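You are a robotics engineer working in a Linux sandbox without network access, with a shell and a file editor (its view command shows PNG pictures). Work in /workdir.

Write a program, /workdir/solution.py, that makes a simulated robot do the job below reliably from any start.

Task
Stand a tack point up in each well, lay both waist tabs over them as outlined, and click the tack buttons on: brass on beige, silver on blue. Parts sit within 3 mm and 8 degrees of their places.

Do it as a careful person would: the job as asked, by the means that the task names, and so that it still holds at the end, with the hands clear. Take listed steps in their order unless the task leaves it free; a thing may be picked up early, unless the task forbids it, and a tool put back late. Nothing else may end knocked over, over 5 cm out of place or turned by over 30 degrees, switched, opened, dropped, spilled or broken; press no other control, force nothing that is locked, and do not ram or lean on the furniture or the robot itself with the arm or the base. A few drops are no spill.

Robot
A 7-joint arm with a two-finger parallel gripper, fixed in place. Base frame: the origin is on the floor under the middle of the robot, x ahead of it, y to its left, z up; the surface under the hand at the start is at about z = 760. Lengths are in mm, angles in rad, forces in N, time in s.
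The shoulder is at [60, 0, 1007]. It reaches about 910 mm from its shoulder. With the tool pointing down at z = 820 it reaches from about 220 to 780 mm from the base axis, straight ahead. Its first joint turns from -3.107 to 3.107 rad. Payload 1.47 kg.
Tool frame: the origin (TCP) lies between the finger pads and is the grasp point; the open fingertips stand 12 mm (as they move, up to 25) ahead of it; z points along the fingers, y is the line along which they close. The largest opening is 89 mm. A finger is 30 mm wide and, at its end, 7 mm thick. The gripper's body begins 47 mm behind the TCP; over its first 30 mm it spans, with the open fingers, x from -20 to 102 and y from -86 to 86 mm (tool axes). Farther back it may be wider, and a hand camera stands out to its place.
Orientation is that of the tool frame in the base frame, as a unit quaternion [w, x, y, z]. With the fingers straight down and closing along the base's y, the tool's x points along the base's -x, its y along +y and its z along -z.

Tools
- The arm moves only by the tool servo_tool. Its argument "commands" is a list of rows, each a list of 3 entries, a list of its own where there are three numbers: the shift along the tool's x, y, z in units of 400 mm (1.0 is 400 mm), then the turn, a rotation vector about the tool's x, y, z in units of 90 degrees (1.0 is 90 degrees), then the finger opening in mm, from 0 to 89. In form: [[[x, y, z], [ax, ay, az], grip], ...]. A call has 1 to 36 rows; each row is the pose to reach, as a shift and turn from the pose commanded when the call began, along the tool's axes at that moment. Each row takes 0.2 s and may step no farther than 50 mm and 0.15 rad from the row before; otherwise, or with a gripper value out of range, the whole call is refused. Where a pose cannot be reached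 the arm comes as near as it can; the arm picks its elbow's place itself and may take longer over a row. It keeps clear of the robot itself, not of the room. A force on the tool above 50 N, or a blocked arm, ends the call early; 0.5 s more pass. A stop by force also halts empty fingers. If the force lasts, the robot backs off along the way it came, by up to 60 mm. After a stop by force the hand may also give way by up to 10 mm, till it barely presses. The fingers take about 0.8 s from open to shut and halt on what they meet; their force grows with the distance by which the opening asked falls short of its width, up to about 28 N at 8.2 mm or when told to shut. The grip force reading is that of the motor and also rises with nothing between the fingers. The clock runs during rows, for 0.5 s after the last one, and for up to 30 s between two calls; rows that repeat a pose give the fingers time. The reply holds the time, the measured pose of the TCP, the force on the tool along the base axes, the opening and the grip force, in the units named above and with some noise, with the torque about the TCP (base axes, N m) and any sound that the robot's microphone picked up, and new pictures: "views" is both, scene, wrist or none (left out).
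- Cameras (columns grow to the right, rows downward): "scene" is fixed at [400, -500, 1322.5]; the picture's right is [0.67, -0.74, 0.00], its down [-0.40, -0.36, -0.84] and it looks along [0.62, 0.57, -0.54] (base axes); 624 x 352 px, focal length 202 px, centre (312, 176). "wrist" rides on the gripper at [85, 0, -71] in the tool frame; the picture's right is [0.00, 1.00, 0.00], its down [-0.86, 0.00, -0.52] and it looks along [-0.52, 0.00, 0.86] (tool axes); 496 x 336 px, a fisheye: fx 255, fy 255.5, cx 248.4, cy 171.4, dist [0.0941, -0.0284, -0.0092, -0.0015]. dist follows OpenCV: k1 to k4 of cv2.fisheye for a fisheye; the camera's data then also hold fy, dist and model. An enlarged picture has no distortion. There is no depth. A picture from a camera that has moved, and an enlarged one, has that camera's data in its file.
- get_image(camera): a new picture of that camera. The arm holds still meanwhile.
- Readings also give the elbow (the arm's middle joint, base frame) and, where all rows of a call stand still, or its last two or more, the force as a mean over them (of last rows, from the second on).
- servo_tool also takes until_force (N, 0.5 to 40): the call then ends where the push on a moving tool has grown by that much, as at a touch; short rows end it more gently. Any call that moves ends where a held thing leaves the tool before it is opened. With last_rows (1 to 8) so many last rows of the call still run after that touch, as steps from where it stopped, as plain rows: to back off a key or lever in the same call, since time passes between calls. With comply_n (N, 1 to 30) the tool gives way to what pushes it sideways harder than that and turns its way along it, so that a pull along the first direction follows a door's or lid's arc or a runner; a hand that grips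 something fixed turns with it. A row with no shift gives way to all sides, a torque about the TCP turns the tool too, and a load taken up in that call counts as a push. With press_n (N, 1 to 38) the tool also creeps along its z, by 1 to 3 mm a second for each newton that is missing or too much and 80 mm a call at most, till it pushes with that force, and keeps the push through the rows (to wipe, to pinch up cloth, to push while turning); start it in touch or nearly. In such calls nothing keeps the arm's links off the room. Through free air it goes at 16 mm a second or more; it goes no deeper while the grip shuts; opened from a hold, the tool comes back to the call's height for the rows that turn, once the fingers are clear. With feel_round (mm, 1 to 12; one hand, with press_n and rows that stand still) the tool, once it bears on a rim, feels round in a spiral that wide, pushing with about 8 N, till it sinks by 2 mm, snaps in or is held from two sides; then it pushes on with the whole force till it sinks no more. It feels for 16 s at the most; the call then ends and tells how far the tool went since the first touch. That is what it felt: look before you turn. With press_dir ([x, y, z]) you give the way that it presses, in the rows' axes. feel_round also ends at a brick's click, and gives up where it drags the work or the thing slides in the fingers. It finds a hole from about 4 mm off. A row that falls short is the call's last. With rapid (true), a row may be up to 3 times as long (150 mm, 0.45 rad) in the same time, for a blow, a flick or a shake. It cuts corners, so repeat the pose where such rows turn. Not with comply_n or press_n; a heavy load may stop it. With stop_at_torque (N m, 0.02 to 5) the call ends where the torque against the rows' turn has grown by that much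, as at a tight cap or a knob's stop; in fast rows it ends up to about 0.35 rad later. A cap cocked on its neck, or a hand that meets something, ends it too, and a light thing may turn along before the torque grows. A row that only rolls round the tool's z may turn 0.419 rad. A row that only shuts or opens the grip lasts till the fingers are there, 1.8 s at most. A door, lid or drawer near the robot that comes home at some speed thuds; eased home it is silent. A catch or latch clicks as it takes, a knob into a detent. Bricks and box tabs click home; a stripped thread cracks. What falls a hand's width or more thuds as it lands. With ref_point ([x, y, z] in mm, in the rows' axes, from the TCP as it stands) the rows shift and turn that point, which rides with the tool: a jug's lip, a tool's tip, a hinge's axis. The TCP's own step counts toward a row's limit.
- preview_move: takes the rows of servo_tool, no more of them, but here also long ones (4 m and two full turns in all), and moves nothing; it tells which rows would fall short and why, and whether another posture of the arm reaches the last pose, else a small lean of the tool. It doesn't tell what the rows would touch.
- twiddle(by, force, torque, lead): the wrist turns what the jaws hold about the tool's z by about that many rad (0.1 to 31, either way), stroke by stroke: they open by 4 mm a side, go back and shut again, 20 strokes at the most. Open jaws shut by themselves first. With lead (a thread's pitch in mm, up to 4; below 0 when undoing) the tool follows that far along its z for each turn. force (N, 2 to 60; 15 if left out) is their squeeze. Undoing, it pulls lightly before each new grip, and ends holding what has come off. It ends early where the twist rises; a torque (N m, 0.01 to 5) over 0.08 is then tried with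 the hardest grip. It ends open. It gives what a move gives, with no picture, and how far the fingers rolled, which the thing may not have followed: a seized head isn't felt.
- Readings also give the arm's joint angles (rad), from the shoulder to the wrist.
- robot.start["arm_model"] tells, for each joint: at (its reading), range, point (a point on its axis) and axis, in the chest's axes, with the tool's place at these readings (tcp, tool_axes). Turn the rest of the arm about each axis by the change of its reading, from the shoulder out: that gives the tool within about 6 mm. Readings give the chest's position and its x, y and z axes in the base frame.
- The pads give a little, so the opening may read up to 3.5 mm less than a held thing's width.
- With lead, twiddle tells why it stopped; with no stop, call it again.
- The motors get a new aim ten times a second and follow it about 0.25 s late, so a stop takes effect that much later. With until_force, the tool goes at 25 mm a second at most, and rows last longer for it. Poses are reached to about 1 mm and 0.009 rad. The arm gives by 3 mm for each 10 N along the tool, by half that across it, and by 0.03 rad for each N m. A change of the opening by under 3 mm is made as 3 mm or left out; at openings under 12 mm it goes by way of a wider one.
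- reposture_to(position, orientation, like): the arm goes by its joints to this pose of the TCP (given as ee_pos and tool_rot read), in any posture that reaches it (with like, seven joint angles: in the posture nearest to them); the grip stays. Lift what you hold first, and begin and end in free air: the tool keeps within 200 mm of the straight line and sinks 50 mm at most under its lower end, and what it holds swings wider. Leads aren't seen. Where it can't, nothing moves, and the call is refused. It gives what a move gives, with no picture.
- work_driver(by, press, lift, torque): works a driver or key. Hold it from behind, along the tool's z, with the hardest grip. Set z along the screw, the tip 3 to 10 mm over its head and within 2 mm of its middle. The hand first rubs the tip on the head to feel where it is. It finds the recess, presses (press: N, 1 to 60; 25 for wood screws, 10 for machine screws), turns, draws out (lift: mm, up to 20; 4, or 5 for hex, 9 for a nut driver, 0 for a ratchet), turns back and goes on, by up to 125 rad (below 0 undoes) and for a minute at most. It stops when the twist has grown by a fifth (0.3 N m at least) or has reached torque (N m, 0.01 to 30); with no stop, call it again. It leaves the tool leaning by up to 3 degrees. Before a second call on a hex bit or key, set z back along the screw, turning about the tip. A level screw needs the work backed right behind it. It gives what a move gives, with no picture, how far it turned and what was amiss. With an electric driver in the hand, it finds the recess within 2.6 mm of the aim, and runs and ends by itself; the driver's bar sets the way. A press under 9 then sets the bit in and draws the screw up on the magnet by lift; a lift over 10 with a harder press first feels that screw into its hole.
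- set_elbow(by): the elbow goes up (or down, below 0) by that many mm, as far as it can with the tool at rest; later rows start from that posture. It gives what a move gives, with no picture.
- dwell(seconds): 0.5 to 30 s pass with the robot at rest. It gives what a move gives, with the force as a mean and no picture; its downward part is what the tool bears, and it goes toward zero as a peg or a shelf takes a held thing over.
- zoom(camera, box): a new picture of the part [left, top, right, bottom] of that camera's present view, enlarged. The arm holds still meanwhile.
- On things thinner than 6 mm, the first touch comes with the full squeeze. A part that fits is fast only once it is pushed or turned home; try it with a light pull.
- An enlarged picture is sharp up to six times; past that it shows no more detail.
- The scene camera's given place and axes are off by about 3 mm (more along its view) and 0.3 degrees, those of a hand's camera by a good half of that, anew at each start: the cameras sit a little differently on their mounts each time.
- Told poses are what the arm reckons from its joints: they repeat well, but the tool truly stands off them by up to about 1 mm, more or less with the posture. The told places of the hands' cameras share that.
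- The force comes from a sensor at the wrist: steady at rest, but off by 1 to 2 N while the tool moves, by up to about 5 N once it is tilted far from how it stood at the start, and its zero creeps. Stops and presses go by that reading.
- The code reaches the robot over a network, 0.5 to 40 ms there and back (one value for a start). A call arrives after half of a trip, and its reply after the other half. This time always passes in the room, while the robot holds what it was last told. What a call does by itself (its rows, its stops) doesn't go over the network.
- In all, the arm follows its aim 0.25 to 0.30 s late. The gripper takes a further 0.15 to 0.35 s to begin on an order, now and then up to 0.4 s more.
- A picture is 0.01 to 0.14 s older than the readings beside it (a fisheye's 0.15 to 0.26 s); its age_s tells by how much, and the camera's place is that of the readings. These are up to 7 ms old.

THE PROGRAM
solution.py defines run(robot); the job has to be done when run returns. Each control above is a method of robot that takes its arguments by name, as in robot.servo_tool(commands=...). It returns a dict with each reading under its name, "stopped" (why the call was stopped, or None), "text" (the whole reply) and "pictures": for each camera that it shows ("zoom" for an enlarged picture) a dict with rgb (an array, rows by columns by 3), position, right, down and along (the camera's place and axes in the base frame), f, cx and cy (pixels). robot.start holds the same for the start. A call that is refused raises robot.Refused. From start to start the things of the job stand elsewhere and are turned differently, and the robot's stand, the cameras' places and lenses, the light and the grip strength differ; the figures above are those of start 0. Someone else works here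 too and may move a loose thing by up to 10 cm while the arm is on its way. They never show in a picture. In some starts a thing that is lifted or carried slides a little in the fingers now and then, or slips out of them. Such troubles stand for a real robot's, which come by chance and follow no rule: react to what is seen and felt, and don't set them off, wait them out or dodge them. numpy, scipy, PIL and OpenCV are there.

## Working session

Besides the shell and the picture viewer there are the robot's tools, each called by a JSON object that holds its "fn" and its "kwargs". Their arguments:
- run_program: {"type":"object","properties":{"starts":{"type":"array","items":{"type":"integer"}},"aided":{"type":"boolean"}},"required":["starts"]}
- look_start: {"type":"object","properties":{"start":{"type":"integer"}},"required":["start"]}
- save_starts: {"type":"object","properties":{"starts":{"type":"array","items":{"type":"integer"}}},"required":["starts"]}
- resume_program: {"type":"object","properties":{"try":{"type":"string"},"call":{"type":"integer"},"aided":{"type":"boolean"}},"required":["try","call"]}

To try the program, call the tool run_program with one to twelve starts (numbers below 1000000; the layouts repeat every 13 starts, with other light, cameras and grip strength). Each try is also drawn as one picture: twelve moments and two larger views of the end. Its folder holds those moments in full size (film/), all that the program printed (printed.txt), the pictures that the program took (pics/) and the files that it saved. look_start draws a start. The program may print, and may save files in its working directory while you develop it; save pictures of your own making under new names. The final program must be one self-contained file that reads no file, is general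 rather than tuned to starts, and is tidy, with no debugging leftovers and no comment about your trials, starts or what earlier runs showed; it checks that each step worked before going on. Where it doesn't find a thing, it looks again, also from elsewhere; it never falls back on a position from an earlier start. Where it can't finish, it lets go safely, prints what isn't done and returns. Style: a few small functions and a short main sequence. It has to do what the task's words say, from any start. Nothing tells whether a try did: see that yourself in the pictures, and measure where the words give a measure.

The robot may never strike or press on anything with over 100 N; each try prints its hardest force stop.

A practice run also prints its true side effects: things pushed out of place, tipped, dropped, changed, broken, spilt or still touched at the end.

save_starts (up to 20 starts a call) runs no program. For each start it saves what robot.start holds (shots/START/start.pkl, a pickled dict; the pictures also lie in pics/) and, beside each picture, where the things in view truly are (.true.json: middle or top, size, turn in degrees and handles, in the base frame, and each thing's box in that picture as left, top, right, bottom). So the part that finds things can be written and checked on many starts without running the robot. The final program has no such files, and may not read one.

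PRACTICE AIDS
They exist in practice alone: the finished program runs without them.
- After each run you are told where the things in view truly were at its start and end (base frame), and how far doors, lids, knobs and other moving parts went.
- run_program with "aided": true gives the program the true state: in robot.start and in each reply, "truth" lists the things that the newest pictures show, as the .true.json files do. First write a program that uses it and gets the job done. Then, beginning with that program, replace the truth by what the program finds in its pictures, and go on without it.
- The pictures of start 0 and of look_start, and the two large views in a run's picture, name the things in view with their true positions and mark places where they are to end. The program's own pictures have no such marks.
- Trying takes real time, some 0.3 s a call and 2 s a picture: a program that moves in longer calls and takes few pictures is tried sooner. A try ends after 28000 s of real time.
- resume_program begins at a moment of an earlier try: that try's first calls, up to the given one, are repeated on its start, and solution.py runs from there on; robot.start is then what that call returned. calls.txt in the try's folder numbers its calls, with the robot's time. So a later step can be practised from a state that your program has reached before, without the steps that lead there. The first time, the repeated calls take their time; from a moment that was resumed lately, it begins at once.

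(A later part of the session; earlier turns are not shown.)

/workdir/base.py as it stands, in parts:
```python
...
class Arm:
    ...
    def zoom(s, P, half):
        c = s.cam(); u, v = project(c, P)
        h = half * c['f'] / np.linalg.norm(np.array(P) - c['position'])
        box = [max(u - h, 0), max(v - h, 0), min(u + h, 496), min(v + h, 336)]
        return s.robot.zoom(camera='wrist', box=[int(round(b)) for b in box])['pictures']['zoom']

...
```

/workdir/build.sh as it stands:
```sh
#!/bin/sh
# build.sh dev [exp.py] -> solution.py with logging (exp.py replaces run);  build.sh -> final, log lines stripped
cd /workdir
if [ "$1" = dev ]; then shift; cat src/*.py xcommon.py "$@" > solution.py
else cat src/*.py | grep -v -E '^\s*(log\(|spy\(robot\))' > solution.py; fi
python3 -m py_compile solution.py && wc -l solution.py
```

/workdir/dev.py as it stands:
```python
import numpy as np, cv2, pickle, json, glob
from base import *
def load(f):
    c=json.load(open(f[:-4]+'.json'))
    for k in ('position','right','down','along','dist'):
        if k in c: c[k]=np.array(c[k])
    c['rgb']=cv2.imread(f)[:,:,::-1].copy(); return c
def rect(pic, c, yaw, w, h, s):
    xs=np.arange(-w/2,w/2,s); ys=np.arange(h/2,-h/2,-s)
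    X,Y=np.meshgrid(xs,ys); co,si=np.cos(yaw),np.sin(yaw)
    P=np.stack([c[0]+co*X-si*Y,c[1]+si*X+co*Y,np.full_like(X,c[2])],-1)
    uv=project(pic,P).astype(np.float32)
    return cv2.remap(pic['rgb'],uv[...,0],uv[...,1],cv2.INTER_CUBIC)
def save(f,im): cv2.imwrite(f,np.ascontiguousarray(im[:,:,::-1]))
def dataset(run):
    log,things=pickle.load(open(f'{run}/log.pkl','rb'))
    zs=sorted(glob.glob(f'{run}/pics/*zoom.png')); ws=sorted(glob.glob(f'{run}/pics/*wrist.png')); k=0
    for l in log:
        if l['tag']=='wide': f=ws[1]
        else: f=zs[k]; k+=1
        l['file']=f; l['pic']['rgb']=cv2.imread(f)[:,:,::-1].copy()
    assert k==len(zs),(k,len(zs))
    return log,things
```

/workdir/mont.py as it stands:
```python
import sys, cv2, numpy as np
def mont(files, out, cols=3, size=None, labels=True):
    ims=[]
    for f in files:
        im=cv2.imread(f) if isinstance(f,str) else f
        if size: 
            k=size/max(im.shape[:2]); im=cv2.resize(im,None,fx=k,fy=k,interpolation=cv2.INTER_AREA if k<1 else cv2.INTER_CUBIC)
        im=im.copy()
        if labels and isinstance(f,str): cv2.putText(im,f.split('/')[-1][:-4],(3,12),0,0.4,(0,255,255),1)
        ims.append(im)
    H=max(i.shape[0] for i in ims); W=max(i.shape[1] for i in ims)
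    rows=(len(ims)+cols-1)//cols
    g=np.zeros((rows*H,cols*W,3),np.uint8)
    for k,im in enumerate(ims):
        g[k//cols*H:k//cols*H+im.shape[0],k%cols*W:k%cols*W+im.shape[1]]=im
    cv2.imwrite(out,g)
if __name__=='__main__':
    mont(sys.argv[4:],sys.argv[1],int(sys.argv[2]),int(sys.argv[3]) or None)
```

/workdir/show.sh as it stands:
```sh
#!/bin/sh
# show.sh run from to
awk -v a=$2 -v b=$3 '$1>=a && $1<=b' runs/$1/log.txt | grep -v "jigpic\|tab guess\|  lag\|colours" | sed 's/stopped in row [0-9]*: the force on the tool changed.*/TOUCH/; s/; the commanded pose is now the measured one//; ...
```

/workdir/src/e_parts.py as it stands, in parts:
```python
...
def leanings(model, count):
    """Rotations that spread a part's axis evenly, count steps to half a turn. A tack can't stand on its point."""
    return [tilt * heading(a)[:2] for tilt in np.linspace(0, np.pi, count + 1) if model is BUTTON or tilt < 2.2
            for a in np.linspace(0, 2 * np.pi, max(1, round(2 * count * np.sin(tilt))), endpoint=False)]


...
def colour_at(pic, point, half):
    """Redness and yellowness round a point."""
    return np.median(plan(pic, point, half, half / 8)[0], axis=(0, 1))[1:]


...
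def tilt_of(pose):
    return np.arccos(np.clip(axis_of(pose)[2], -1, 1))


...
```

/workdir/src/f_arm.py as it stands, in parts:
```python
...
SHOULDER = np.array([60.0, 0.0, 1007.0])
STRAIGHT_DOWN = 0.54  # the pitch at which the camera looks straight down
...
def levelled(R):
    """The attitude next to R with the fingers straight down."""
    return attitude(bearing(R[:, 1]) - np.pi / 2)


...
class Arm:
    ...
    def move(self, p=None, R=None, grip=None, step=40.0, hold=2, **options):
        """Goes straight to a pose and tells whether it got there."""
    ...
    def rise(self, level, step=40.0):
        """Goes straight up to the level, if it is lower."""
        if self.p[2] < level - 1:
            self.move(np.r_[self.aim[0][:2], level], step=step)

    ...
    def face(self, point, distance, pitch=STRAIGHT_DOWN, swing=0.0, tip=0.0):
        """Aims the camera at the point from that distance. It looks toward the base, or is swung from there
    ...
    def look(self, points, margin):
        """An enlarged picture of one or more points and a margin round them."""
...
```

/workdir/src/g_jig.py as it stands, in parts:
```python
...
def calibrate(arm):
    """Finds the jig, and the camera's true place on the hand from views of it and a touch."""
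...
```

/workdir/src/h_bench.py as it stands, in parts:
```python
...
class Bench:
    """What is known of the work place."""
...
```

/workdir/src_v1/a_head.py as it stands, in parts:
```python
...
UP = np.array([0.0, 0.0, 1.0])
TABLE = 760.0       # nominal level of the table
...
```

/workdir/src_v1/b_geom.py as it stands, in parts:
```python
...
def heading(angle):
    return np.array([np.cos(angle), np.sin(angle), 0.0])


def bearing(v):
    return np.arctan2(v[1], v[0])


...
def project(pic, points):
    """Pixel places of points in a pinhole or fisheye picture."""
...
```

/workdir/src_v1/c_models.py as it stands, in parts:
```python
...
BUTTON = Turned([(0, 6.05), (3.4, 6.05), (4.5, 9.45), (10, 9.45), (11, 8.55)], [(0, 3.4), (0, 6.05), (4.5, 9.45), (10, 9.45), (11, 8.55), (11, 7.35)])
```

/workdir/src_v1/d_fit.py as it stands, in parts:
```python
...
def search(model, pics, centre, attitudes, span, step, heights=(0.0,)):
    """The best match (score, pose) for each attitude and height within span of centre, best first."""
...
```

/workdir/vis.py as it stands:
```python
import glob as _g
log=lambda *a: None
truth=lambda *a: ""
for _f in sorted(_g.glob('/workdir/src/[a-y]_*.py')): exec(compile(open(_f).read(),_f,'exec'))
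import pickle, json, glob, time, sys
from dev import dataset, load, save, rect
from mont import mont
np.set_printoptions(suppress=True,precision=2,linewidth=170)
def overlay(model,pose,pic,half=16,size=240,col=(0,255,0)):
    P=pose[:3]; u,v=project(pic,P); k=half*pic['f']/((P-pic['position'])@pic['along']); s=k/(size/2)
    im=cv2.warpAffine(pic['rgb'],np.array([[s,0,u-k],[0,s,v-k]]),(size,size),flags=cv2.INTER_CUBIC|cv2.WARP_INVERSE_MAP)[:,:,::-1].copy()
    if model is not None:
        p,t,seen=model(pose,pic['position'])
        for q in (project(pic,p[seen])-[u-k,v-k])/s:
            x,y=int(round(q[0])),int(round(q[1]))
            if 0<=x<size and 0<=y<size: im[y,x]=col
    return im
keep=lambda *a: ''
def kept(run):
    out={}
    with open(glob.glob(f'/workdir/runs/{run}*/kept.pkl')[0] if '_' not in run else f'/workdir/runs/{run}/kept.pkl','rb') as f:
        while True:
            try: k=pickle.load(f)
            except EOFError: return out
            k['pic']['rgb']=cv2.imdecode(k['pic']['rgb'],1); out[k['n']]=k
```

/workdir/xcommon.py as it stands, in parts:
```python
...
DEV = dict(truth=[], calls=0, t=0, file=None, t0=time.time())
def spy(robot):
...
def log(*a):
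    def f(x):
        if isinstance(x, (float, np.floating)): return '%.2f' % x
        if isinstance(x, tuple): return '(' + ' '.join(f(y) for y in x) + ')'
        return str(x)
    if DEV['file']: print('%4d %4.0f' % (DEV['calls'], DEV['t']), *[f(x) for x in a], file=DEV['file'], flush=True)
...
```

{"fn": "run_program", "kwargs": {"starts": [28,37,38,29], "aided": true}}

```text
start 28: the program ran to its end; ended at 1369 s after 887 calls; force stops 0; side effects: none; picture: runs/017_start28/film.png
truly, at the start (base frame, mm): button jig middle [337.0, 563.0, 766.0], turned -40.0 degrees; beige waist tab middle [196.0, 620.0, 774.0], turned 47.0 degrees; blue waist tab middle [143.0, 669.0, 774.0], turned 47.0 degrees; brass tack button middle [250.0, 445.0, 765.0], turned -69.0 degrees; brass tack button middle [313.0, 441.0, 765.0], turned 140.0 degrees; silver tack button middle [384.0, 291.0, 765.0], turned -55.0 degrees; tab rest middle [167.0, 641.0, 766.0], turned -43.0 degrees
truly, at the end (base frame, mm): button jig middle [337.0, 563.0, 766.0], turned -40.0 degrees; beige waist tab middle [316.0, 535.0, 775.0], turned -39.0 degrees; blue waist tab middle [359.0, 587.0, 775.0], turned -40.0 degrees; brass tack button middle [275.0, 570.0, 783.0], turned -150.0 degrees; brass tack button middle [347.0, 510.0, 783.0], turned 60.0 degrees; brass tack button middle [305.0, 544.0, 783.0], turned 43.0 degrees; silver tack button middle [318.0, 622.0, 783.0], turned -156.0 degrees; silver tack button middle [349.0, 597.0, 783.0], turned -136.0 degrees; silver tack button middle [390.0, 562.0, 783.0], turned -95.0 degrees; denim patch middle [385.0, 693.0, 763.0], its own corners [[333.0, 678.0, 761.0], [396.0, 650.0, 761.0], [436.0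, 708.0, 761.0], [374.0, 736.0, 761.0]], 100% lying open; twill facing strip middle [491.0, 671.0, 763.0], its own corners [[393.0, 630.0, 761.0], [431.0, 587.0, 761.0], [585.0, 716.0, 766.0], [548.0, 758.0, 761.0]], 100% lying open; green button board middle [450.0, 400.0, 763.0], turned -45.0 degrees; pencil middle [579.0, 509.0, 764.0], turned -51.0 degrees; empty bobbin middle [443.0, 776.0, 770.0], turned -45.0 degrees; black bobbin middle [478.0, 766.0, 770.0], turned -45.0 degrees; bobbin dish middle [459.0, 771.0, 769.0], turned -45.0 degrees
truly, parts that move: sliders drawer slides from 0 (shut) to 110 (open) mm: 0 at the start, 0 to 0 on the way, 0 at the end; spares drawer slides from 0 (shut) to 110 (open) mm: 0 at the start, 0 to 0 on the way, 0 at the end; pins drawer slides from 0 (shut) to 110 (open) mm: 0 at the start, 0 to 0 on the way, 0 at the end

start 37: the program ran to its end; ended at 2804 s after 1775 calls; force stops 0; side effects: none; picture: runs/017_start37/film.png
truly, at the start (base frame, mm): button jig middle [198.0, 473.0, 766.0], turned -3.0 degrees; beige waist tab middle [53.0, 449.0, 774.0], turned 98.0 degrees; blue waist tab middle [-18.0, 438.0, 774.0], turned 98.0 degrees; brass tack button middle [318.0, 597.0, 765.0], turned -99.0 degrees; brass tack button middle [480.0, 519.0, 765.0], turned 146.0 degrees; brass tack button middle [345.0, 362.0, 771.0], turned 153.0 degrees; silver tack button middle [364.0, 604.0, 769.0], turned 3.0 degrees; silver tack button middle [182.0, 347.0, 765.0], turned 56.0 degrees; silver tack button middle [328.0, 556.0, 769.0], turned -3.0 degrees; tab rest middle [18.0, 440.0, 766.0], turned 8.0 degrees; denim patch middle [133.0, 613.0, 763.0], its own corners [[106.0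, 565.0, 761.0], [171.0, 590.0, 761.0], [158.0, 659.0, 761.0], [94.0, 635.0, 761.0]], 100% lying open; twill pocket piece middle [4.0, 646.0, 761.0], its own corners [[-62.0, 573.0, 761.0], [64.0, 578.0, 761.0], [68.0, 714.0, 761.0], [-59.0, 709.0, 761.0]], 100% lying open; empty bobbin middle [115.0, 712.0, 770.0], turned 0.0 degrees; twill facing strip middle [223.0, 672.0, 763.0], its own corners [[183.0, 573.0, 761.0], [240.0, 570.0, 761.0], [258.0, 770.0, 766.0], [202.0, 773.0, 761.0]], 100% lying open; bobbin dish middle [130.0, 720.0, 769.0], turned 0.0 degrees; black bobbin middle [147.0, 730.0, 770.0], turned 0.0 degrees
truly, at the end (base frame, mm): button jig middle [198.0, 473.0, 766.0], turned -3.0 degrees; beige waist tab middle [197.0, 438.0, 775.0], turned -2.0 degrees; blue waist tab middle [201.0, 506.0, 775.0], turned -3.0 degrees; brass tack button middle [145.0, 441.0, 783.0], turned 52.0 degrees; brass tack button middle [239.0, 437.0, 783.0], turned 47.0 degrees; brass tack button middle [185.0, 439.0, 783.0], turned 70.0 degrees; silver tack button middle [364.0, 604.0, 769.0], turned 3.0 degrees; silver tack button middle [148.0, 510.0, 783.0], turned -3.0 degrees; silver tack button middle [188.0, 507.0, 783.0], turned 82.0 degrees; tab rest middle [18.0, 439.0, 766.0], turned 8.0 degrees; denim patch middle [133.0, 613.0, 763.0], its own corners [[106.0, 565.0, 761.0], [171.0, 590.0, 761.0], [158.0, 659.0, 761.0], [94.0, 635.0, 761.0]], 100% lying open; green button board middle [385.0, 451.0, 763.0], turned 0.0 degrees
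truly, parts that move: spares drawer slides from 0 (shut) to 110 (open) mm: 0 at the start, 0 to 0 on the way, 0 at the end; thimbles drawer slides from 0 (shut) to 110 (open) mm: 0 at the start, 0 to 0 on the way, 0 at the end; sliders drawer slides from 0 (shut) to 110 (open) mm: 0 at the start, 0 to 0 on the way, 0 at the end
Stopped: no loose silver button was found. Not done: silver button 3, the last check of brass button 1, the last check of brass button 2, the last check of brass button 3, the last check of silver button 1, the last check of silver button 2, the last check of silver button 3.

start 38: the program ran to its end; ended at 1478 s after 930 calls; force stops 0; side effects: none; picture: runs/017_start38/film.png
truly, at the start (base frame, mm): button jig middle [259.0, 464.0, 766.0], turned 131.0 degrees; beige waist tab middle [180.0, 595.0, 774.0], turned 29.0 degrees; copper tack middle [307.0, 557.0, 767.0], turned 127.0 degrees; copper tack middle [362.0, 237.0, 767.0], turned 23.0 degrees; copper tack middle [304.0, 315.0, 767.0], turned -57.0 degrees; blue waist tab middle [145.0, 658.0, 774.0], turned 29.0 degrees; copper tack middle [458.0, 351.0, 773.0], turned 41.0 degrees; copper tack middle [425.0, 237.0, 767.0], turned 166.0 degrees; copper tack middle [323.0, 281.0, 767.0], turned -46.0 degrees; brass tack button middle [392.0, 212.0, 765.0], turned 139.0 degrees; brass tack button middle [390.0, 349.0, 771.0], turned -37.0 degrees; brass tack button middle [505.0, 467.0, 765.0], turned 114.0 degrees; silver tack button middle [413.0, 529.0, 765.0], turned 32.0 degrees; silver tack button middle [559.0, 439.0, 768.0], turned 101.0 degrees; silver tack button middle [337.0, 346.0, 771.0], turned -91.0 degrees; green button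 board middle [414.0, 365.0, 763.0], turned -45.0 degrees
truly, at the end (base frame, mm): button jig middle [259.0, 465.0, 766.0], turned 131.0 degrees; beige waist tab middle [283.0, 486.0, 775.0], turned 131.0 degrees; blue waist tab middle [232.0, 442.0, 775.0], turned 131.0 degrees; brass tack button middle [257.0, 518.0, 783.0], turned 80.0 degrees; brass tack button middle [319.0, 447.0, 783.0], turned -128.0 degrees; brass tack button middle [292.0, 477.0, 783.0], turned -17.0 degrees; silver tack button middle [241.0, 433.0, 783.0], turned -58.0 degrees; silver tack button middle [206.0, 473.0, 783.0], turned 159.0 degrees; silver tack button middle [267.0, 403.0, 783.0], turned 148.0 degrees; tab rest middle [159.0, 625.0, 766.0], turned -61.0 degrees; denim patch middle [350.0, 658.0, 763.0], its own corners [[298.0, 643.0, 761.0], [361.0, 614.0, 761.0], [401.0, 672.0, 761.0], [339.0, 700.0, 761.0]], 100% lying open; green button board middle [414.0, 365.0, 763.0], turned -45.0 degrees; twill facing strip middle [456.0, 635.0, 763.0], its own corners [[357.0, 594.0, 761.0], [396.0, 552.0, 761.0], [550.0, 680.0, 766.0], [513.0, 722.0, 761.0]], 100% lying open; twill pocket piece middle [283.0, 772.0, 761.0], its own corners [[185.0, 767.0, 761.0], [277.0, 681.0, 761.0], [376.0, 775.0, 761.0], [283.0, 862.0, 761.0]], 100% lying open; pencil middle [545.0, 474.0, 764.0], turned -51.0 degrees; bobbin dish middle [424.0, 735.0, 769.0], turned -45.0 degrees
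truly, parts that move: sliders drawer slides from 0 (shut) to 110 (open) mm: 0 at the start, 0 to 0 on the way, 0 at the end; spares drawer slides from 0 (shut) to 110 (open) mm: 0 at the start, 0 to 0 on the way, 0 at the end; thimbles drawer slides from 0 (shut) to 110 (open) mm: 0 at the start, 0 to 0 on the way, 0 at the end; pins drawer slides from 0 (shut) to 110 (open) mm: 0 at the start, 0 to 0 on the way, 0 at the end

start 29: the program ran to its end; ended at 1685 s after 1072 calls; force stops 0; side effects: none; picture: runs/017_start29/film.png
truly, at the start (base frame, mm): button jig middle [407.0, 403.0, 766.0], turned -50.0 degrees; beige waist tab middle [292.0, 479.0, 774.0], turned 46.0 degrees; copper tack middle [571.0, 164.0, 767.0], turned -116.0 degrees; copper tack middle [529.0, 341.0, 773.0], turned -11.0 degrees; blue waist tab middle [239.0, 528.0, 774.0], turned 46.0 degrees; copper tack middle [670.0, 286.0, 767.0], turned -35.0 degrees; copper tack middle [329.0, 287.0, 767.0], turned -29.0 degrees; copper tack middle [657.0, 342.0, 770.0], turned -170.0 degrees; brass tack button middle [572.0, 381.0, 765.0], turned -117.0 degrees; brass tack button middle [619.0, 329.0, 765.0], turned -166.0 degrees; brass tack button middle [380.0, 242.0, 765.0], turned -111.0 degrees; silver tack button middle [620.0, 221.0, 765.0], turned 126.0 degrees; silver tack button middle [412.0, 172.0, 765.0], turned -134.0 degrees; silver tack button middle [533.0, 419.0, 765.0], turned 124.0 degrees; green button board middle [520.0, 259.0, 763.0], turned -45.0 degrees; pencil middle [649.0, 366.0, 764.0], turned -51.0 degrees
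truly, at the end (base frame, mm): button jig middle [386.0, 383.0, 766.0], turned -48.0 degrees; beige waist tab middle [361.0, 358.0, 775.0], turned -48.0 degrees; blue waist tab middle [411.0, 403.0, 775.0], turned -48.0 degrees; brass tack button middle [326.0, 398.0, 783.0], turned 153.0 degrees; brass tack button middle [388.0, 328.0, 783.0], turned 55.0 degrees; brass tack button middle [352.0, 369.0, 783.0], turned -79.0 degrees; silver tack button middle [376.0, 444.0, 783.0], turned 17.0 degrees; silver tack button middle [403.0, 414.0, 783.0], turned 156.0 degrees; silver tack button middle [439.0, 373.0, 783.0], turned 39.0 degrees; green button board middle [520.0, 259.0, 763.0], turned -45.0 degrees; denim patch middle [456.0, 552.0, 763.0], its own corners [[404.0, 537.0, 761.0], [467.0, 508.0, 761.0], [507.0, 566.0, 761.0], [445.0, 594.0, 761.0]], 100% lying open; twill facing strip middle [562.0, 529.0, 763.0], its own corners [[464.0, 488.0, 761.0], [502.0, 446.0, 761.0], [656.0, 574.0, 766.0], [619.0, 616.0, 761.0]], 100% lying open; pencil middle [649.0, 366.0, 764.0], turned -51.0 degrees; tab rest middle [263.0, 501.0, 766.0], turned -44.0 degrees; empty bobbin middle [514.0, 634.0, 770.0], turned -45.0 degrees; black bobbin middle [549.0, 624.0, 770.0], turned -45.0 degrees
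```

```bash
cd /workdir && cat > summ.sh <<'E'
#!/bin/sh
# summ.sh run : unusual events only
for d in runs/$1*; do echo "== $d  $(tail -1 $d/log.txt)"; grep -E "REFUSED|LOWPATH|heard: (pop|thud|crack)|put back|anew|picked False|left the tool|set down|survey" $d/log.txt | sed 's/  */ /g; s/\[ /[/g' | awk '{k=$3; if(k=="heard:")k=$4; if(k=="stopped")k="slip"; s[k]=s[k]" "$1} END{for(k in s) print "  ",k":",s[k]}'; done
E
chmod +x summ.sh; ./summ.sh 017; grep -h LOWPATH runs/017*/log.txt | cut -c1-160 | head -12; python3 stats.py 017
```

```text
== runs/017_start28   885 1369 end
   picked:  204 689
   survey:  53
   slip:  203
   jig:  600
   LOWPATH:  23 466 515 565 571 575 579 584 810 861
   REFUSED:  1 1
   set:  659 723 759
== runs/017_start29  1072 1685 end
   picked:  340
   survey:  58 539
   slip:  340
   jig:  31
   LOWPATH:  131 474 562 999
   set:  136 268 434 608
== runs/017_start37  1625 2804 end
   put:  793
   picked:  72
   survey:  53 381 972 1079 1229 1423
   LOWPATH:  605 704
   REFUSED:  323 324 324 324 712 713 713 713 713 713 713 713 713 713 713 713 998 999 999 999 999 999 999 999 1019 1020 1020 1020 1020 1020 1020 1020 1020 1020 1020 1020 1054 1055 1055 1055 1055 1055 1055 1055 1160 1161 1161 1161 1161 1161 1161 1161 1161 1161 1161 1161 1204 1205 1205 1205 1205 1205 1205 1205 1343 1344 1344 1344 1344 1344 1344 1344 1354 1355 1355 1355 1355 1355 1355 1355 1355 1355 1355 1355 1395 1396 1396 1396 1396 1396 1396 1396 1396 1396 1396 1396 1448 1449 1482 1483 1483 1483 1483 1483 1483 1483 1487 1488 1488 1488 1488 1488 1488 1488 1488 1488 1491 1492 1492 1492 1492 1492 1492 1492 1492 1492 1527 1528 1528 1528 1528 1528 1528 1528 1528 1528 1528 1528 1528 1528 1528 1528 1541 1542 1542 1542 1542 1542 1542 1542
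   set:  275 846
== runs/017_start38   913 1478 end
   picked:  806
   put:  699
   survey:  71 780
   LOWPATH:  112 560
   REFUSED:  13 13 115 687 688 689 690 691 692 693 694 695 696 697 698 700 701
   set:  840
  23   36   LOWPATH 822 866 822 [ 1.16  0.55 -0.1   1.52  0.06  1.08  2.02] [ 1.12  0.65 -0.01  1.47  0.    1.02 -0.  ]
 466  707   LOWPATH 815 815 830 [ 1.31  0.58 -0.12  1.62  0.08  0.95  0.28] [ 0.98  0.55  0.21  1.64 -0.14  0.97  0.35]
 515  788   LOWPATH 821 821 829 [ 0.97  0.55  0.22  1.66 -0.14  0.95  0.35] [ 0.88  0.51  0.21  1.7  -0.12  0.95  0.25]
 565  862   LOWPATH 821 821 830 [ 1.19  0.51 -0.15  1.71  0.09  0.93  0.12] [ 1.17  0.84  0.01  1.14 -0.01  1.17  0.3 ]
 571  869   LOWPATH 807 875 842 [ 1.17  0.8   0.01  1.06 -0.01  1.27  0.3 ] [ 0.96  0.51  0.01  2.36 -0.   -0.77 -0.01]
 575  875   LOWPATH 805 873 846 [ 0.96  0.41  0.02  2.38  0.   -0.69 -0.01] [ 1.7   0.63 -0.6   1.75 -0.61  0.5   0.64]
 579  879   LOWPATH 790 863 873 [ 1.7   0.6  -0.59  1.74 -0.61  0.53  0.61] [ 0.3   0.58  0.74  1.82 -0.82  0.43  0.56]
 584  889   LOWPATH 822 873 830 [ 0.31  0.58  0.73  1.82 -0.82  0.43  0.56] [ 0.96  0.94  0.03  0.96 -0.02  1.24 -1.28]
 810 1264   LOWPATH 812 812 830 [ 1.12  0.78  0.01  1.28 -0.01  1.08  0.25] [ 1.04  0.73  0.01  1.31 -0.01  1.1   0.16]
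 861 1349   LOWPATH 813 813 831 [ 1.01  0.74  0.04  1.36 -0.03  1.04  0.19] [ 1.33  0.57 -0.15  1.59  0.09  0.99  0.27]
 131  220   LOWPATH 818 835 832 [ 0.02  0.6   0.74  1.7  -0.47  1.02  0.27] [ 0.99  0.07  0.09  2.3  -0.01  0.78  0.38]
 474  774   LOWPATH 821 829 830 [ 0.58  0.37  0.32  1.92 -0.15  0.88  0.26] [ 1.07  0.35 -0.31  1.94  0.14  0.87 -0.04]
click at                     n= 23 [15. 15. 15. 15.] med 22.00 [30. 30. 30. 30.]
identify brass               n= 33 [0.52 0.57 0.58 0.63] med 0.87 [0.93 0.94 0.94 0.95]
identify copper              n= 30 [0.46 0.69 0.7  0.71] med 0.80 [0.85 0.85 0.86 0.88]
identify copper tilted       n=  5 [0.71 0.72 0.78 0.82 0.83]
identify none                n= 94 [0.05 0.05 0.05 0.06] med 0.18 [0.39 0.41 0.42 0.42]
identify silver              n= 24 [0.42 0.51 0.65 0.65] med 0.77 [0.87 0.88 0.88 0.88]
identify silver tilted       n=  8 [0.57 0.57 0.64 0.81 0.82 0.85 0.85 0.86]
jig                          n=174 [0.23 0.53 0.55 0.55] med 0.87 [0.99 0.99 0.99 0.99]
near brass                   n= 12 [0.85 0.86 0.86 0.86] med 0.88 [0.88 0.89 0.89 0.93]
near copper                  n= 34 [0.74 0.76 0.79 0.8 ] med 0.85 [0.88 0.89 0.91 0.91]
near none                    n=  1 [0.08]
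near silver                  n= 19 [0.61 0.64 0.7  0.8 ] med 0.82 [0.89 0.9  0.91 0.97]
upright h11 f-inf true       n= 88 [0.07 0.08 0.08 0.08] med 0.82 [0.92 0.93 0.93 0.93]
upright h15 f-inf none       n= 24 [0.4 0.4 0.4 0.4] med 0.45 [0.51 0.51 0.52 0.52]
upright h15 f-inf true       n= 50 [0.71 0.73 0.74 0.76] med 0.84 [0.88 0.88 0.88 0.88]
upright h15 f2.50 true       n= 16 [0.87 0.88 0.88 0.88] med 0.91 [0.92 0.93 0.94 0.95]
upright h8 f-inf true        n= 47 [0.63 0.64 0.67 0.72] med 0.85 [0.93 0.95 0.96 0.97]
```

```bash
cd /workdir && awk '/===== silver button 3/{f=1} f' runs/017_start37/log.txt | grep -E "try|identify|survey|grasp|near|set down|picked" | sed 's/  */ /g; s/\[ /[/g' | cut -c1-130 | head -50
```

```text
 910 1482 try silver button 0.53 [335.36 254.3 ]
 921 1497 identify 0.11 0.08 tack [337.35 260.79 772.14] 1.10 [0.06 0.15] T:none
 921 1497 identify 0.12 0.09 tack [336.3 274.35 771.76] 0.26 [0.07 0.08] T:none
 921 1497 try silver button 0.51 [138.98 710.33]
 931 1516 identify 0.21 0.28 silver button [137.2 709.68 763.51] 1.51 [0.23 0.26] T:none
 931 1516 identify 0.31 0.41 silver button [147.49 728.13 769.65] 166.50 [0.38 0.3 ] T:none
 931 1516 try silver button 0.51 [114.48 711.73]
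 941 1536 identify 0.28 0.36 silver button [116.7 710.9 769.62] 164.81 [0.36 0.28] T:none
 941 1536 identify 0.28 0.36 silver button [116.7 710.9 769.62] 164.81 [0.36 0.28] T:none
 941 1536 try silver button 0.51 [146.68 730.63]
 951 1557 identify 0.33 0.42 silver button [148.95 728.69 770.32] 162.38 [0.35 0.28] T:none
 951 1557 identify 0.33 0.42 silver button [148.95 728.69 770.32] 162.38 [0.35 0.28] T:none
 972 1612 survey 265
 972 1612 try silver button 0.81 [154.64 500.95]
 983 1630 identify 0.32 0.71 silver button [147.61 508.71 782.47] 10.58 [0.18 0.14] T:silver [0.4 1.3 0.5] tilt 0
 983 1630 try silver button 0.64 [151.84 428.85]
 994 1646 identify 0.47 0.57 brass button [146.17 439.2 777.44] 15.22 [0.98 1.2 ] T:brass [-1.2 1.8 5.6] tilt 0
 994 1646 try silver button 0.57 [193.89 264.23]
1005 1661 identify 0.15 0.11 tack [190.76 264.02 786.56] 61.46 [0.04 0.12] T:none
1005 1661 identify 0.16 0.17 silver button [200.06 236.77 767.15] 91.53 [0.13 0.11] T:none
1005 1661 try silver button 0.52 [352.18 208.89]
1015 1680 identify 0.09 0.08 tack [353.58 214.94 774.34] 60.74 [0.05 0.14] T:none
1015 1680 identify 0.13 0.10 tack [361.32 190.19 769.5 ] 92.02 [0.06 0.17] T:none
1015 1680 try silver button 0.52 [155.39 229.23]
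1026 1700 identify 0.17 0.16 tack [154.39 228.92 765.1 ] 103.46 [0.17 0.11] T:none
1026 1700 identify 0.16 0.17 silver button [139.3 235.02 765.96] 60.32 [0.18 0.13] T:none
1026 1700 try silver button 0.51 [114.7 417.57]
1037 1720 identify 0.32 0.31 tack [122.42 427.29 766.79] 91.53 [0.27 0.36] T:none
1037 1720 identify 0.24 0.58 brass button [143.02 441.82 777.25] 2.88 [0.91 1.29] T:brass [2. -0.8 5.8] tilt 0
1037 1720 try silver button 0.51 [301.03 682.22]
1047 1740 identify 0.26 0.19 tack [289.22 682.08 775.72] 120.39 [0.66 0.3 ] T:none
1047 1740 identify 0.22 0.26 silver button [299.78 676.36 791.32] 149.86 [0.14 0.1 ] T:none
1047 1740 try silver button 0.50 [-116.3 256.57]
1058 1761 identify 0.18 0.15 tack [-105.97 259.67 767.46] 103.03 [0.3 0.18] T:none
1058 1761 identify 0.21 0.16 tack [-103.36 237.86 774.71] 123.81 [0.13 0.13] T:none
1079 1813 survey 307
1079 1813 try silver button 0.85 [185.36 500.32]
1090 1831 identify 0.50 0.77 silver button [187.91 506.96 784.03] 0.80 [0.29 0.21] T:silver [0.1 0. -1. ] tilt 0
1090 1831 try silver button 0.84 [144.06 503.12]
1101 1847 identify 0.49 0.86 silver button [147.83 508.84 782.56] 0.74 [0.24 0.18] T:silver [0.2 1.2 0.4] tilt 0
1101 1847 try silver button 0.72 [145.42 441.44]
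1112 1863 identify 0.46 0.85 brass button [145.69 440.27 784.1 ] 1.56 [0.76 1.29] T:brass [-0.7 0.7 -1.1] tilt 0
1112 1863 try silver button 0.71 [242.02 437.24]
1123 1879 identify 0.45 0.92 brass button [238.83 436.86 783.13] 0.12 [0.71 1.29] T:brass [0.2 0.1 -0.1] tilt 0
1123 1879 try silver button 0.70 [186.02 438.64]
1134 1895 identify 0.44 0.94 brass button [184.85 438.29 782.86] 0.64 [0.84 1.29] T:brass [0.2 0.7 0.1] tilt 0
1134 1895 try silver button 0.70 [238.56 426.82]
1145 1912 identify 0.46 0.83 brass button [239.5 437.38 783.96] 0.64 [0.8 1.28] T:brass [-0.5 -0.4 -1. ] tilt 0
1145 1912 try silver button 0.60 [182.56 428.92]
1156 1928 identify 0.45 0.83 brass button [184.75 438.26 782.88] 11.12 [0.87 1.29] T:brass [0.2 0.7 0.1] tilt 0
```

```bash
cd /workdir && ./show.sh 017_start38 670 712 | cut -c1-140; echo; ./show.sh 017_start28 455 470; sed -n 458,468p runs/017_start28/calls.txt; ./show.sh 017_start28 556 603
```

```text
 671 1058 identify 0.47 0.64 silver button [558.47 440.86 767.51] 46.27 [0.26 0.16] T:silver [0.5 -1.9 0.5] tilt 52
 672 1058 grasp 4.09 2.62 pitch 49.49 alpha 5.00 roll -0.00 [-12.76 -0.54 24.51]
 675 1065 spot [113.89 524.22 760. ] 45.34
 682 1082 near 0.70 [0.32 -0.63 0. ] T:silver [0.2 -1.2 0.5] tilt 52
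 684 1087 lower [-0.31 -0.02 -0.17] 
 685 1089 shut 18.30 [-0.2, -0.2, 0.3]
 687 1094 picked True 18.30
 687 1094 REFUSED reposture_to it found no way there; nothing moved
 688 1096 REFUSED reposture_to it found no way there; nothing moved
 689 1097 REFUSED reposture_to it found no way there; nothing moved
 690 1098 REFUSED reposture_to it found no way there; nothing moved
 691 1099 REFUSED reposture_to it found no way there; nothing moved
 692 1100 REFUSED reposture_to it found no way there; nothing moved
 693 1101 REFUSED reposture_to it found no way there; nothing moved
 694 1102 REFUSED reposture_to it found no way there; nothing moved
 695 1103 REFUSED reposture_to it found no way there; nothing moved
 696 1104 REFUSED reposture_to it found no way there; nothing moved
 697 1106 REFUSED reposture_to it found no way there; nothing moved
 698 1108 REFUSED reposture_to it found no way there; nothing moved
 699 1109 put back [546.9 437.6 792.3]
 700 1110 REFUSED reposture_to it found no way there; nothing moved
 701 1111 REFUSED reposture_to it found no way there; nothing moved
 702 1118 lower [-0.4 0.5 3.2] TOUCH

 455 686 jig 0.92 0.59 [0.05 0.2 ] -0.02
 456 686 upright 11 -inf 0.86 [-0.86 -0.99 0. ] T:brass [-0.4 -1. 1.1] tilt 0 #57
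 459 693 lower [0.63 1. 1.28] TOUCH
 460 696 press 15 [-1.1, -2.7, 14.8] [1.03 2.2 0.18] 0 None
 461 700 press 22 [-1.1, -2.2, 22.0] [0.93 1.8 -0.12] 0 None
 462 703 heard: snap
 462 703 press 30 [-0.1, -0.8, 29.0] [1.13 1.6 -0.82] 1 None
 465 707 ===== brass button 2
 466 707 LOWPATH 815 815 830 [1.31 0.58 -0.12 1.62 0.08 0.95 0.28] [0.98 0.55 0.21 1.64 -0.14 0.97 0.35]
 468 710 jig 0.86 0.51 [-0.52 -0.13] -0.01
 469 710 upright 11 -inf 0.08 [-4.75 -0.09 0. ] T:copper [0.3 -0.4 -5.9] tilt 0 #59
 469 710 try brass button 0.88 [537.89 485.57]
458 690.6 s servo_tool
459 693.4 s servo_tool
460 696.5 s servo_tool
461 699.7 s servo_tool
462 702.8 s servo_tool
463 704.1 s servo_tool
464 705.7 s servo_tool
465 706.9 s servo_tool
466 708.0 s reposture_to
467 709.5 s dwell
468 709.5 s zoom
 556 845 upright 11 -inf 0.87 [-0.34 -0.76 0. ] T:brass [0.3 -0.4 1.1] tilt 0 #71
 559 852 lower [0.42 0.63 1.18] TOUCH
 560 855 press 15 [-2.1, -2.8, 15.6] [1.22 1.73 0.28] 0 None
 561 858 heard: snap
 561 858 press 22 [-0.6, -1.5, 22.5] [0.92 1.43 -0.42] 1 None
 564 862 ===== silver button 1
 565 862 LOWPATH 821 821 830 [1.19 0.51 -0.15 1.71 0.09 0.93 0.12] [1.17 0.84 0.01 1.14 -0.01 1.17 0.3 ]
 567 865 jig 0.72 0.52 [0.04 0.02] 0.13
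 568 865 upright 11 -inf 0.17 [3.03 -3.31 0. ] T:copper [0.2 -0.8 -5.9] tilt 0 #73
 568 865 try silver button 0.86 [456.61 584.18]
 571 869 LOWPATH 807 875 842 [1.17 0.8 0.01 1.06 -0.01 1.27 0.3 ] [0.96 0.51 0.01 2.36 -0. -0.77 -0.01]
 575 875 LOWPATH 805 873 846 [0.96 0.41 0.02 2.38 0. -0.69 -0.01] [1.7 0.63 -0.6 1.75 -0.61 0.5 0.64]
 579 879 LOWPATH 790 863 873 [1.7 0.6 -0.59 1.74 -0.61 0.53 0.61] [0.3 0.58 0.74 1.82 -0.82 0.43 0.56]
 581 883 identify 0.44 0.73 silver button [457.62 584.05 765.41] 0.75 [0.44 0.25] T:silver [0.4 -0.1 -0.4] tilt 0
 582 883 grasp 0.37 0.16 pitch 0.00 alpha 0.00 roll -1.31 [11. 0. 23.15]
 584 889 LOWPATH 822 873 830 [0.31 0.58 0.73 1.82 -0.82 0.43 0.56] [0.96 0.94 0.03 0.96 -0.02 1.24 -1.28]
 588 897 near 0.87 [0.89 0.12 0. ] T:silver [-0.5 -0.2 -0.4] tilt 0
 590 902 lower [-0.28 0.06 1.14] 
 591 904 shut 18.90 [0.1, -0.3, 0.3]
 593 907 picked True 18.90
 596 911 jig 0.62 0.29 [-0.48 -2.88] 2.29
 600 915 jig anew 0.76 [332.29 563.44 772.86 5.59 0. 0. ]
```

```bash
cd /workdir && ls runs/017_start37/pics | sed -n 1,16p; ./show.sh 017_start37 770 850 | grep -v "upright\|jig "
```

```text
000_scene.json
000_scene.png
000_wrist.json
000_wrist.png
005_wrist.json
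005_wrist.png
009_wrist.json
009_wrist.png
013_zoom.json
013_zoom.png
016_zoom.json
016_zoom.png
021_zoom.json
021_zoom.png
026_zoom.json
026_zoom.png
 775 1254 lower [-0.55 0.03 16.72] TOUCH
 783 1269 lower [-0.06 0.09 17.02] TOUCH
 791 1287 lower [0.01 0.58 16.82] TOUCH
 793 1291 put back [150. 509.5 804.9]
 800 1304 lower [-0.2 -0.2 3.6] TOUCH
 814 1322 identify 0.06 0.05 tack [62.38 533.17 767.05] 0.19 [0.48 0.24] T:none
 814 1322 identify 0.06 0.03 tack [62.93 557.6 765.67] 2.18 [0.48 0.24] T:none
 814 1322 try silver button 0.54 [327.98 554.61]
 824 1342 identify 0.34 0.57 silver button [328.19 554.72 769.51] 90.13 [0.12 0.1 ] T:silver [-0.2 1.3 -0.5] tilt 90
 825 1342 grasp 3.44 3.18 pitch 14.87 alpha 105.00 roll -0.40 [-12.69 -0. 20.95]
 828 1348 spot [59.88 531.13 760. ] 45.00
 835 1359 near 0.61 [-0.45 0.57 0. ] T:silver [0.3 0.7 -0.5] tilt 90
 837 1364 lower [0.04 0.05 0.04] 
 838 1366 shut 18.20 [-1.0, 1.0, 1.0]
 840 1369 picked True 18.20
 846 1382 lower [0.22 0.6 3.71] TOUCH
 846 1382 set down [0.22 0.6 3.71] roll -0.18 18.20 T:silver [0.1 0.9 4. ] tilt 37
```

```bash
cd /workdir && ./show.sh 017_start37 640 775 | grep -v "jig \|REFUSED" | tail -42 | cut -c1-130; ls runs/017_start37/pics | grep png | sed -n 8,18p | tr '\n' ' '
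```

```text
 645 1044 upright 11 -inf 0.88 [0.46 -0.55 0. ] T:brass [0.6 1. 0.9] tilt 0 #69
 648 1051 lower [0.37 -0.07 1.48] TOUCH
 649 1054 heard: snap
 649 1054 press 15 [-1.2, -0.7, 13.6] [0.47 0.83 -0.02] 1 None
 652 1058 ===== silver button 1
 656 1061 upright 11 -inf 0.14 [4.16 -3.62 0. ] T:copper [0.3 1.3 -6.1] tilt 0 #71
 656 1061 try silver button 0.86 [183.46 345.62]
 668 1075 identify 0.44 0.88 silver button [182.48 345.73 765.39] 0.77 [0.15 0.1 ] T:silver [-0.5 1.3 -0.4] tilt 0
 669 1075 grasp 0.31 0.16 pitch 0.00 alpha 0.00 roll -1.36 [-11. 0. 23.15]
 675 1088 near 0.81 [-0.67 0.16 0. ] T:silver [0.2 1.1 -0.4] tilt 0
 677 1094 lower [-0.48 0.01 -0.04] 
 678 1095 shut 18.90 [-0.8, 1.2, 0.4]
 680 1098 picked True 18.90
 684 1102 upright 8 -inf 0.88 [-0.05 2.39 0. ] T:copper [-0. 3.5 -4.1] tilt 0 #73
 685 1102 upright 11 -inf 0.75 [-0.53 -0.62 0. ] T:silver [-0.3 -0.3 0.2] tilt 1 #74
 685 1102 in hand [-11.37 0.23 23.14] [-12.01 -0.27 23.13] [-11.37 -0.26 22.5 ]
 687 1108 lower [0.13 0.49 1.95] TOUCH
 694 1116 upright 11 -inf 0.83 [0.07 -1.22 0. ] T:silver [-0. 0.5 0.9] tilt 0 #76
 697 1122 lower [0.08 0.34 1.28] TOUCH
 698 1126 press 15 [-1.0, -1.1, 15.0] [0.38 2.24 0.38] 0 None
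 699 1129 press 22 [-0.8, -2.2, 22.6] [0.48 2.24 0.08] 0 None
 700 1132 heard: snap
 700 1132 press 30 [-1.5, -0.9, 29.9] [0.48 1.74 -0.52] 1 None
 703 1136 ===== silver button 2
 704 1136 LOWPATH 819 819 829 [1.06 0.31 0.36 2.04 -0.15 0.81 -0.03] [1.01 0.32 0.34 1.99 -0.14 0.85 -0.09]
 707 1138 upright 11 -inf 0.13 [-1.67 1.34 0. ] T:copper [0.5 1. -6.1] tilt 0 #78
 707 1138 try silver button 0.57 [147.76 256.02]
 719 1152 identify 0.11 0.15 silver button [148.75 243.65 766.28] 90.14 [0.14 0.12] T:none
 719 1152 identify 0.17 0.13 tack [137.33 243.07 776.9 ] 121.17 [0.14 0.11] T:none
 719 1152 try silver button 0.57 [131.98 495.43]
 730 1173 identify 0.35 0.46 silver button [144.13 506.09 779.89] 44.27 [0.17 0.15] T:copper [3.9 2.9 -2.9] tilt 0
 731 1173 grasp 3.97 2.01 pitch 15.73 alpha 60.00 roll 0.77 [-12.52 -0. 22.27]
 734 1179 spot [59.88 531.13 760. ] 45.18
 741 1189 near 0.74 [0.74 -0.38 0. ] T:copper [3.1 3.3 -2.9] tilt 0
 743 1194 lower [0.29 0.24 0.18] 
 744 1195 shut 18.90 [0.5, 1.6, 3.3]
 746 1198 picked True 18.90
 752 1209 lower [-0.51 0.53 17.12] TOUCH
 760 1224 lower [-0.46 0.64 16.92] TOUCH
 767 1239 stopped servo_tool TOUCH
 775 1254 lower [-0.55 0.03 16.72] TOUCH
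026_zoom.png 038_zoom.png 039_zoom.png 047_zoom.png 051_zoom.png 055_zoom.png 059_zoom.png 063_zoom.png 067_zoom.png 072_zoom.png 076_zoom.png 
```

```bash
cd /workdir && cat > t_s37.py <<'E'
from vis import *
fs=sorted(glob.glob('runs/017_start37/pics/*zoom.png'),key=lambda f:int(f.split('/')[-1].split('_')[0]))
P=np.array([364,603,769.5]); ims=[]
for f in fs:
    n=int(f.split('/')[-1].split('_')[0])
    if not (30<n<56 or 950<n<975 or 1058<n<1082): continue
    pic=load(f); u,v=project(pic,P); h,w=pic['rgb'].shape[:2]
    if 30<u<w-30 and 30<v<h-30:
        s=search(BUTTON,[pic],P-[0,0,2.5],leanings(BUTTON,9),8,.7)[0]; s2=search(BUTTON,[pic],P,leanings(BUTTON,18),8,.35)[0]
        print(n,pic['rgb'].shape,round(pic['f']),s[0],s2[0],np.degrees(tilt_of(s2[1])),colour_at(pic,s[1][:3],6))
        ims.append(overlay(None,np.r_[P,0,0],pic,half=60,size=400))
cv2.imwrite('v/a.png',np.hstack(ims[:4]))
E
python3 t_s37.py
```

```text
55 (496, 496, 3) 635 0.45560169219970703 0.4477381110191345 50.0 [0.41 0.26]
```

View /workdir/v/a.png

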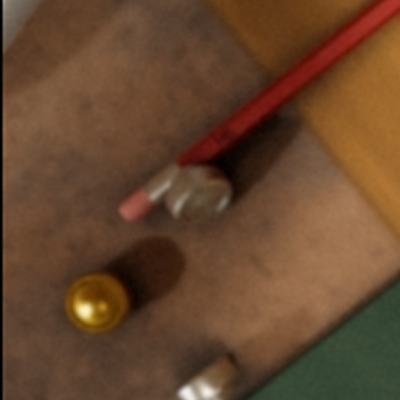

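```bash
cd /workdir && ls runs/017_start37/pics | grep png | wc -l; ls runs/017_start37/pics | grep png | sort -n | tail -3; ls runs/017_start37/pics | grep png | sort -n | awk -F_ '$1>950 && $1<1130' | tr '\n' ' '; du -sh runs; df -h . | tail -1
```

```text
416
1844_zoom.png
1847_zoom.png
1850_zoom.png
953_zoom.png 954_zoom.png 955_zoom.png 976_zoom.png 977_zoom.png 988_zoom.png 989_zoom.png 994_zoom.png 997_zoom.png 1000_zoom.png 1004_zoom.png 1007_zoom.png 1010_zoom.png 1014_zoom.png 1017_zoom.png 1020_zoom.png 1025_zoom.png 1028_zoom.png 1031_zoom.png 1037_zoom.png 1040_zoom.png 1043_zoom.png 1046_zoom.png 1049_zoom.png 1052_zoom.png 1056_zoom.png 1059_zoom.png 1064_zoom.png 1068_zoom.png 1071_zoom.png 1075_zoom.png 1079_zoom.png 1091_zoom.png 1094_zoom.png 1098_zoom.png 1101_zoom.png 1104_zoom.png 1108_zoom.png 1124_zoom.png 1127_zoom.png 1.4G	runs
/dev/vda        252G  2.8G   79G   4% /
```

```bash
cd /workdir && cat > exp12.py <<'E'
def run(robot):
    spy(robot)
    if robot.start['t'] > 1:
        r = robot.dwell(seconds=0.5); r['pictures'] = robot.get_image(camera='wrist')['pictures']
        robot.start = r; arm = Arm(robot); arm.grip = 0.0
        print(arm.p, arm.R.round(2).tolist(), r['joint angles'])
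        arm.move(arm.p + [0, 0, 0.5], levelled(arm.R)); print(arm.reply['text'][:600]); print(arm.p, arm.reply['joint angles'])
        arm.rise(1010); print(arm.reply['text'][:600]); print(arm.p, arm.reply['joint angles'])
        return
    bench = Bench(Arm(robot)); arm = bench.arm; DEV.update(arm=arm)
    bench.jig = calibrate(arm)
    outward = heading(bearing(bench.jig[:3] - SHOULDER)); along = np.cross(UP, outward)
    middle = np.r_[bench.jig[:2], TABLE + 7]; out = []; things = {}
    arm.face(middle, 480)
    for j in (0, -1, 1):
        centre = middle + 280 * j * along
        slant = 0.5 if np.linalg.norm((centre - SHOULDER)[:2]) > 580 else -0.5
        for v, (pitch, tip) in enumerate(((0, 0), (slant, 0), (0, 0.45 * (j or 1)))):
            if arm.face(centre, 480, STRAIGHT_DOWN + pitch, tip=-tip):
                for a, b in product((-225, -75, 75, 225), (-70, 70)):
                    P = centre + a * outward + b * along
                    try: pic = dict(arm.look(P, 100))
                    except Exception as e: print('x', e); continue
                    pic['rgb'] = cv2.imencode('.jpg', pic['rgb'], [cv2.IMWRITE_JPEG_QUALITY, 96, cv2.IMWRITE_JPEG_SAMPLING_FACTOR, cv2.IMWRITE_JPEG_SAMPLING_FACTOR_444])[1]
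                    out.append(dict(tile=(j, a, b), view=v, P=P, pic=pic))
                    for t in DEV['truth']: things[t['name'], tuple(t['centre'])] = t
    pickle.dump(dict(jig=bench.jig, log=out, things=list(things.values())), open('survey2.pkl', 'wb'))
E
./build.sh dev exp12.py; sed -n 683,688p runs/017_start38/calls.txt
```

```text
1226 solution.py
683 1083.8 s servo_tool
684 1087.1 s servo_tool
685 1088.9 s servo_tool
686 1090.9 s servo_tool
687 1094.4 s servo_tool
688 1096.0 s servo_tool
```

{"fn": "resume_program", "kwargs": {"try": "017_start38", "call": 687}}

```text
start 38: the program ran to its end; ended at 1095 s after 4 calls; force stops 0; side effects: tab button4 is still touched; picture: runs/018_start38/film.png
truly, at the start (base frame, mm): button jig middle [259.0, 464.0, 766.0], turned 131.0 degrees; beige waist tab middle [180.0, 595.0, 774.0], turned 29.0 degrees; copper tack middle [307.0, 557.0, 767.0], turned 127.0 degrees; copper tack middle [362.0, 237.0, 767.0], turned 23.0 degrees; copper tack middle [304.0, 315.0, 767.0], turned -57.0 degrees; blue waist tab middle [145.0, 658.0, 774.0], turned 29.0 degrees; copper tack middle [458.0, 351.0, 773.0], turned 41.0 degrees; copper tack middle [425.0, 237.0, 767.0], turned 166.0 degrees; copper tack middle [323.0, 281.0, 767.0], turned -46.0 degrees; brass tack button middle [392.0, 212.0, 765.0], turned 139.0 degrees; brass tack button middle [390.0, 349.0, 771.0], turned -37.0 degrees; brass tack button middle [505.0, 467.0, 765.0], turned 114.0 degrees; silver tack button middle [413.0, 529.0, 765.0], turned 32.0 degrees; silver tack button middle [559.0, 439.0, 768.0], turned 101.0 degrees; silver tack button middle [337.0, 346.0, 771.0], turned -91.0 degrees; green button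 board middle [414.0, 365.0, 763.0], turned -45.0 degrees
truly, at the end (base frame, mm): button jig middle [259.0, 465.0, 766.0], turned 131.0 degrees; beige waist tab middle [283.0, 486.0, 775.0], turned 131.0 degrees; blue waist tab middle [232.0, 442.0, 775.0], turned 131.0 degrees; copper tack middle [457.0, 349.0, 773.0], turned 29.0 degrees; brass tack button middle [257.0, 518.0, 783.0], turned 78.0 degrees; brass tack button middle [317.0, 446.0, 782.0], turned -126.0 degrees; brass tack button middle [292.0, 477.0, 783.0], turned -18.0 degrees; silver tack button middle [241.0, 433.0, 783.0], turned -58.0 degrees; silver tack button middle [396.0, 440.0, 855.0], turned 80.0 degrees; green button board middle [414.0, 365.0, 763.0], turned -45.0 degrees; pencil middle [545.0, 474.0, 764.0], turned -51.0 degrees; twill facing strip middle [456.0, 635.0, 763.0], its own corners [[357.0, 594.0, 761.0], [396.0, 552.0, 761.0], [550.0, 680.0, 766.0], [513.0, 722.0, 761.0]], 100% lying open; lint roller middle [594.0, 523.0, 786.0], turned -37.0 degrees; denim patch middle [350.0, 658.0, 763.0], its own corners [[298.0, 643.0, 761.0], [361.0, 614.0, 761.0], [401.0, 672.0, 761.0], [339.0, 700.0, 761.0]], 100% lying open; ruler middle [629.0, 615.0, 762.0], turned -42.0 degrees; black bobbin middle [443.0, 730.0, 770.0], turned -45.0 degrees
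[406.7 451.4 862.9] [[0.75, 0.67, 0.01], [0.67, -0.75, 0.01], [0.01, -0.0, -1.0]] [1.073, 1.337, -1.206, 0.436, -1.995, -1.625, 3.079]
t: 1094.3
ee_pos: [406.7, 449.9, 863.5]
tool_rot: [-0.002, 0.934, 0.357, 0.004]
force: [0.0, -0.4, 0.2]
mean force: [-0.13, -0.33, 0.07]
torque: [0.06, 0.0, 0.0]
opening: 18.3
finger_force: 27.5
joint angles: [1.117, 1.326, -1.248, 0.527, -1.967, -1.618, 3.03]
elbow: [231.3, 236.9, 1062.0]
joints allow a turn about the tool's z of: [0.0, -6.109]
chest position: [-0.0, 0.0, 1007.0]
chest axes: [[1.0, 0.0, 0.0], [0.0, 1.0, 0.0], [0.0, 0.0, 1.0]]
[406.7 449.9 863.5] [1.117, 1.326, -1.248, 0.527, -1.967, -1.618, 3.03]
t: 1095.1
ee_pos: [405.8, 448.4, 878.7]
tool_rot: [-0.002, 0.934, 0.357, 0.004]
force: [0.0, 0.2, -0.1]
torque: [-0.03, 0.01, 0.0]
opening: 18.3
finger_force: 27.3
joint angles: [1.086, 1.318, -1.264, 0.457, -1.953, -1.656, 3.06]
elbow: [239.1, 230.9, 1064.9]
out of reach, approached as far as the arm can: row 1 (row 1: joint 6, 7 at its end (1 is at the shoulder); short by 22.0 mm and 0.0 rad)
joints allow a turn about the tool's z of: [0.0, -6.109]
chest position: [-0.0, 0.0, 1007.0]
chest axes: [[1.0, 0.0, 0.0], [0.0, 1.0, 0.0], [0.0, 0.0, 1.0]]
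[405.8 448.4 878.7] [1.086, 1.318, -1.264, 0.457, -1.953, -1.656, 3.06]
```

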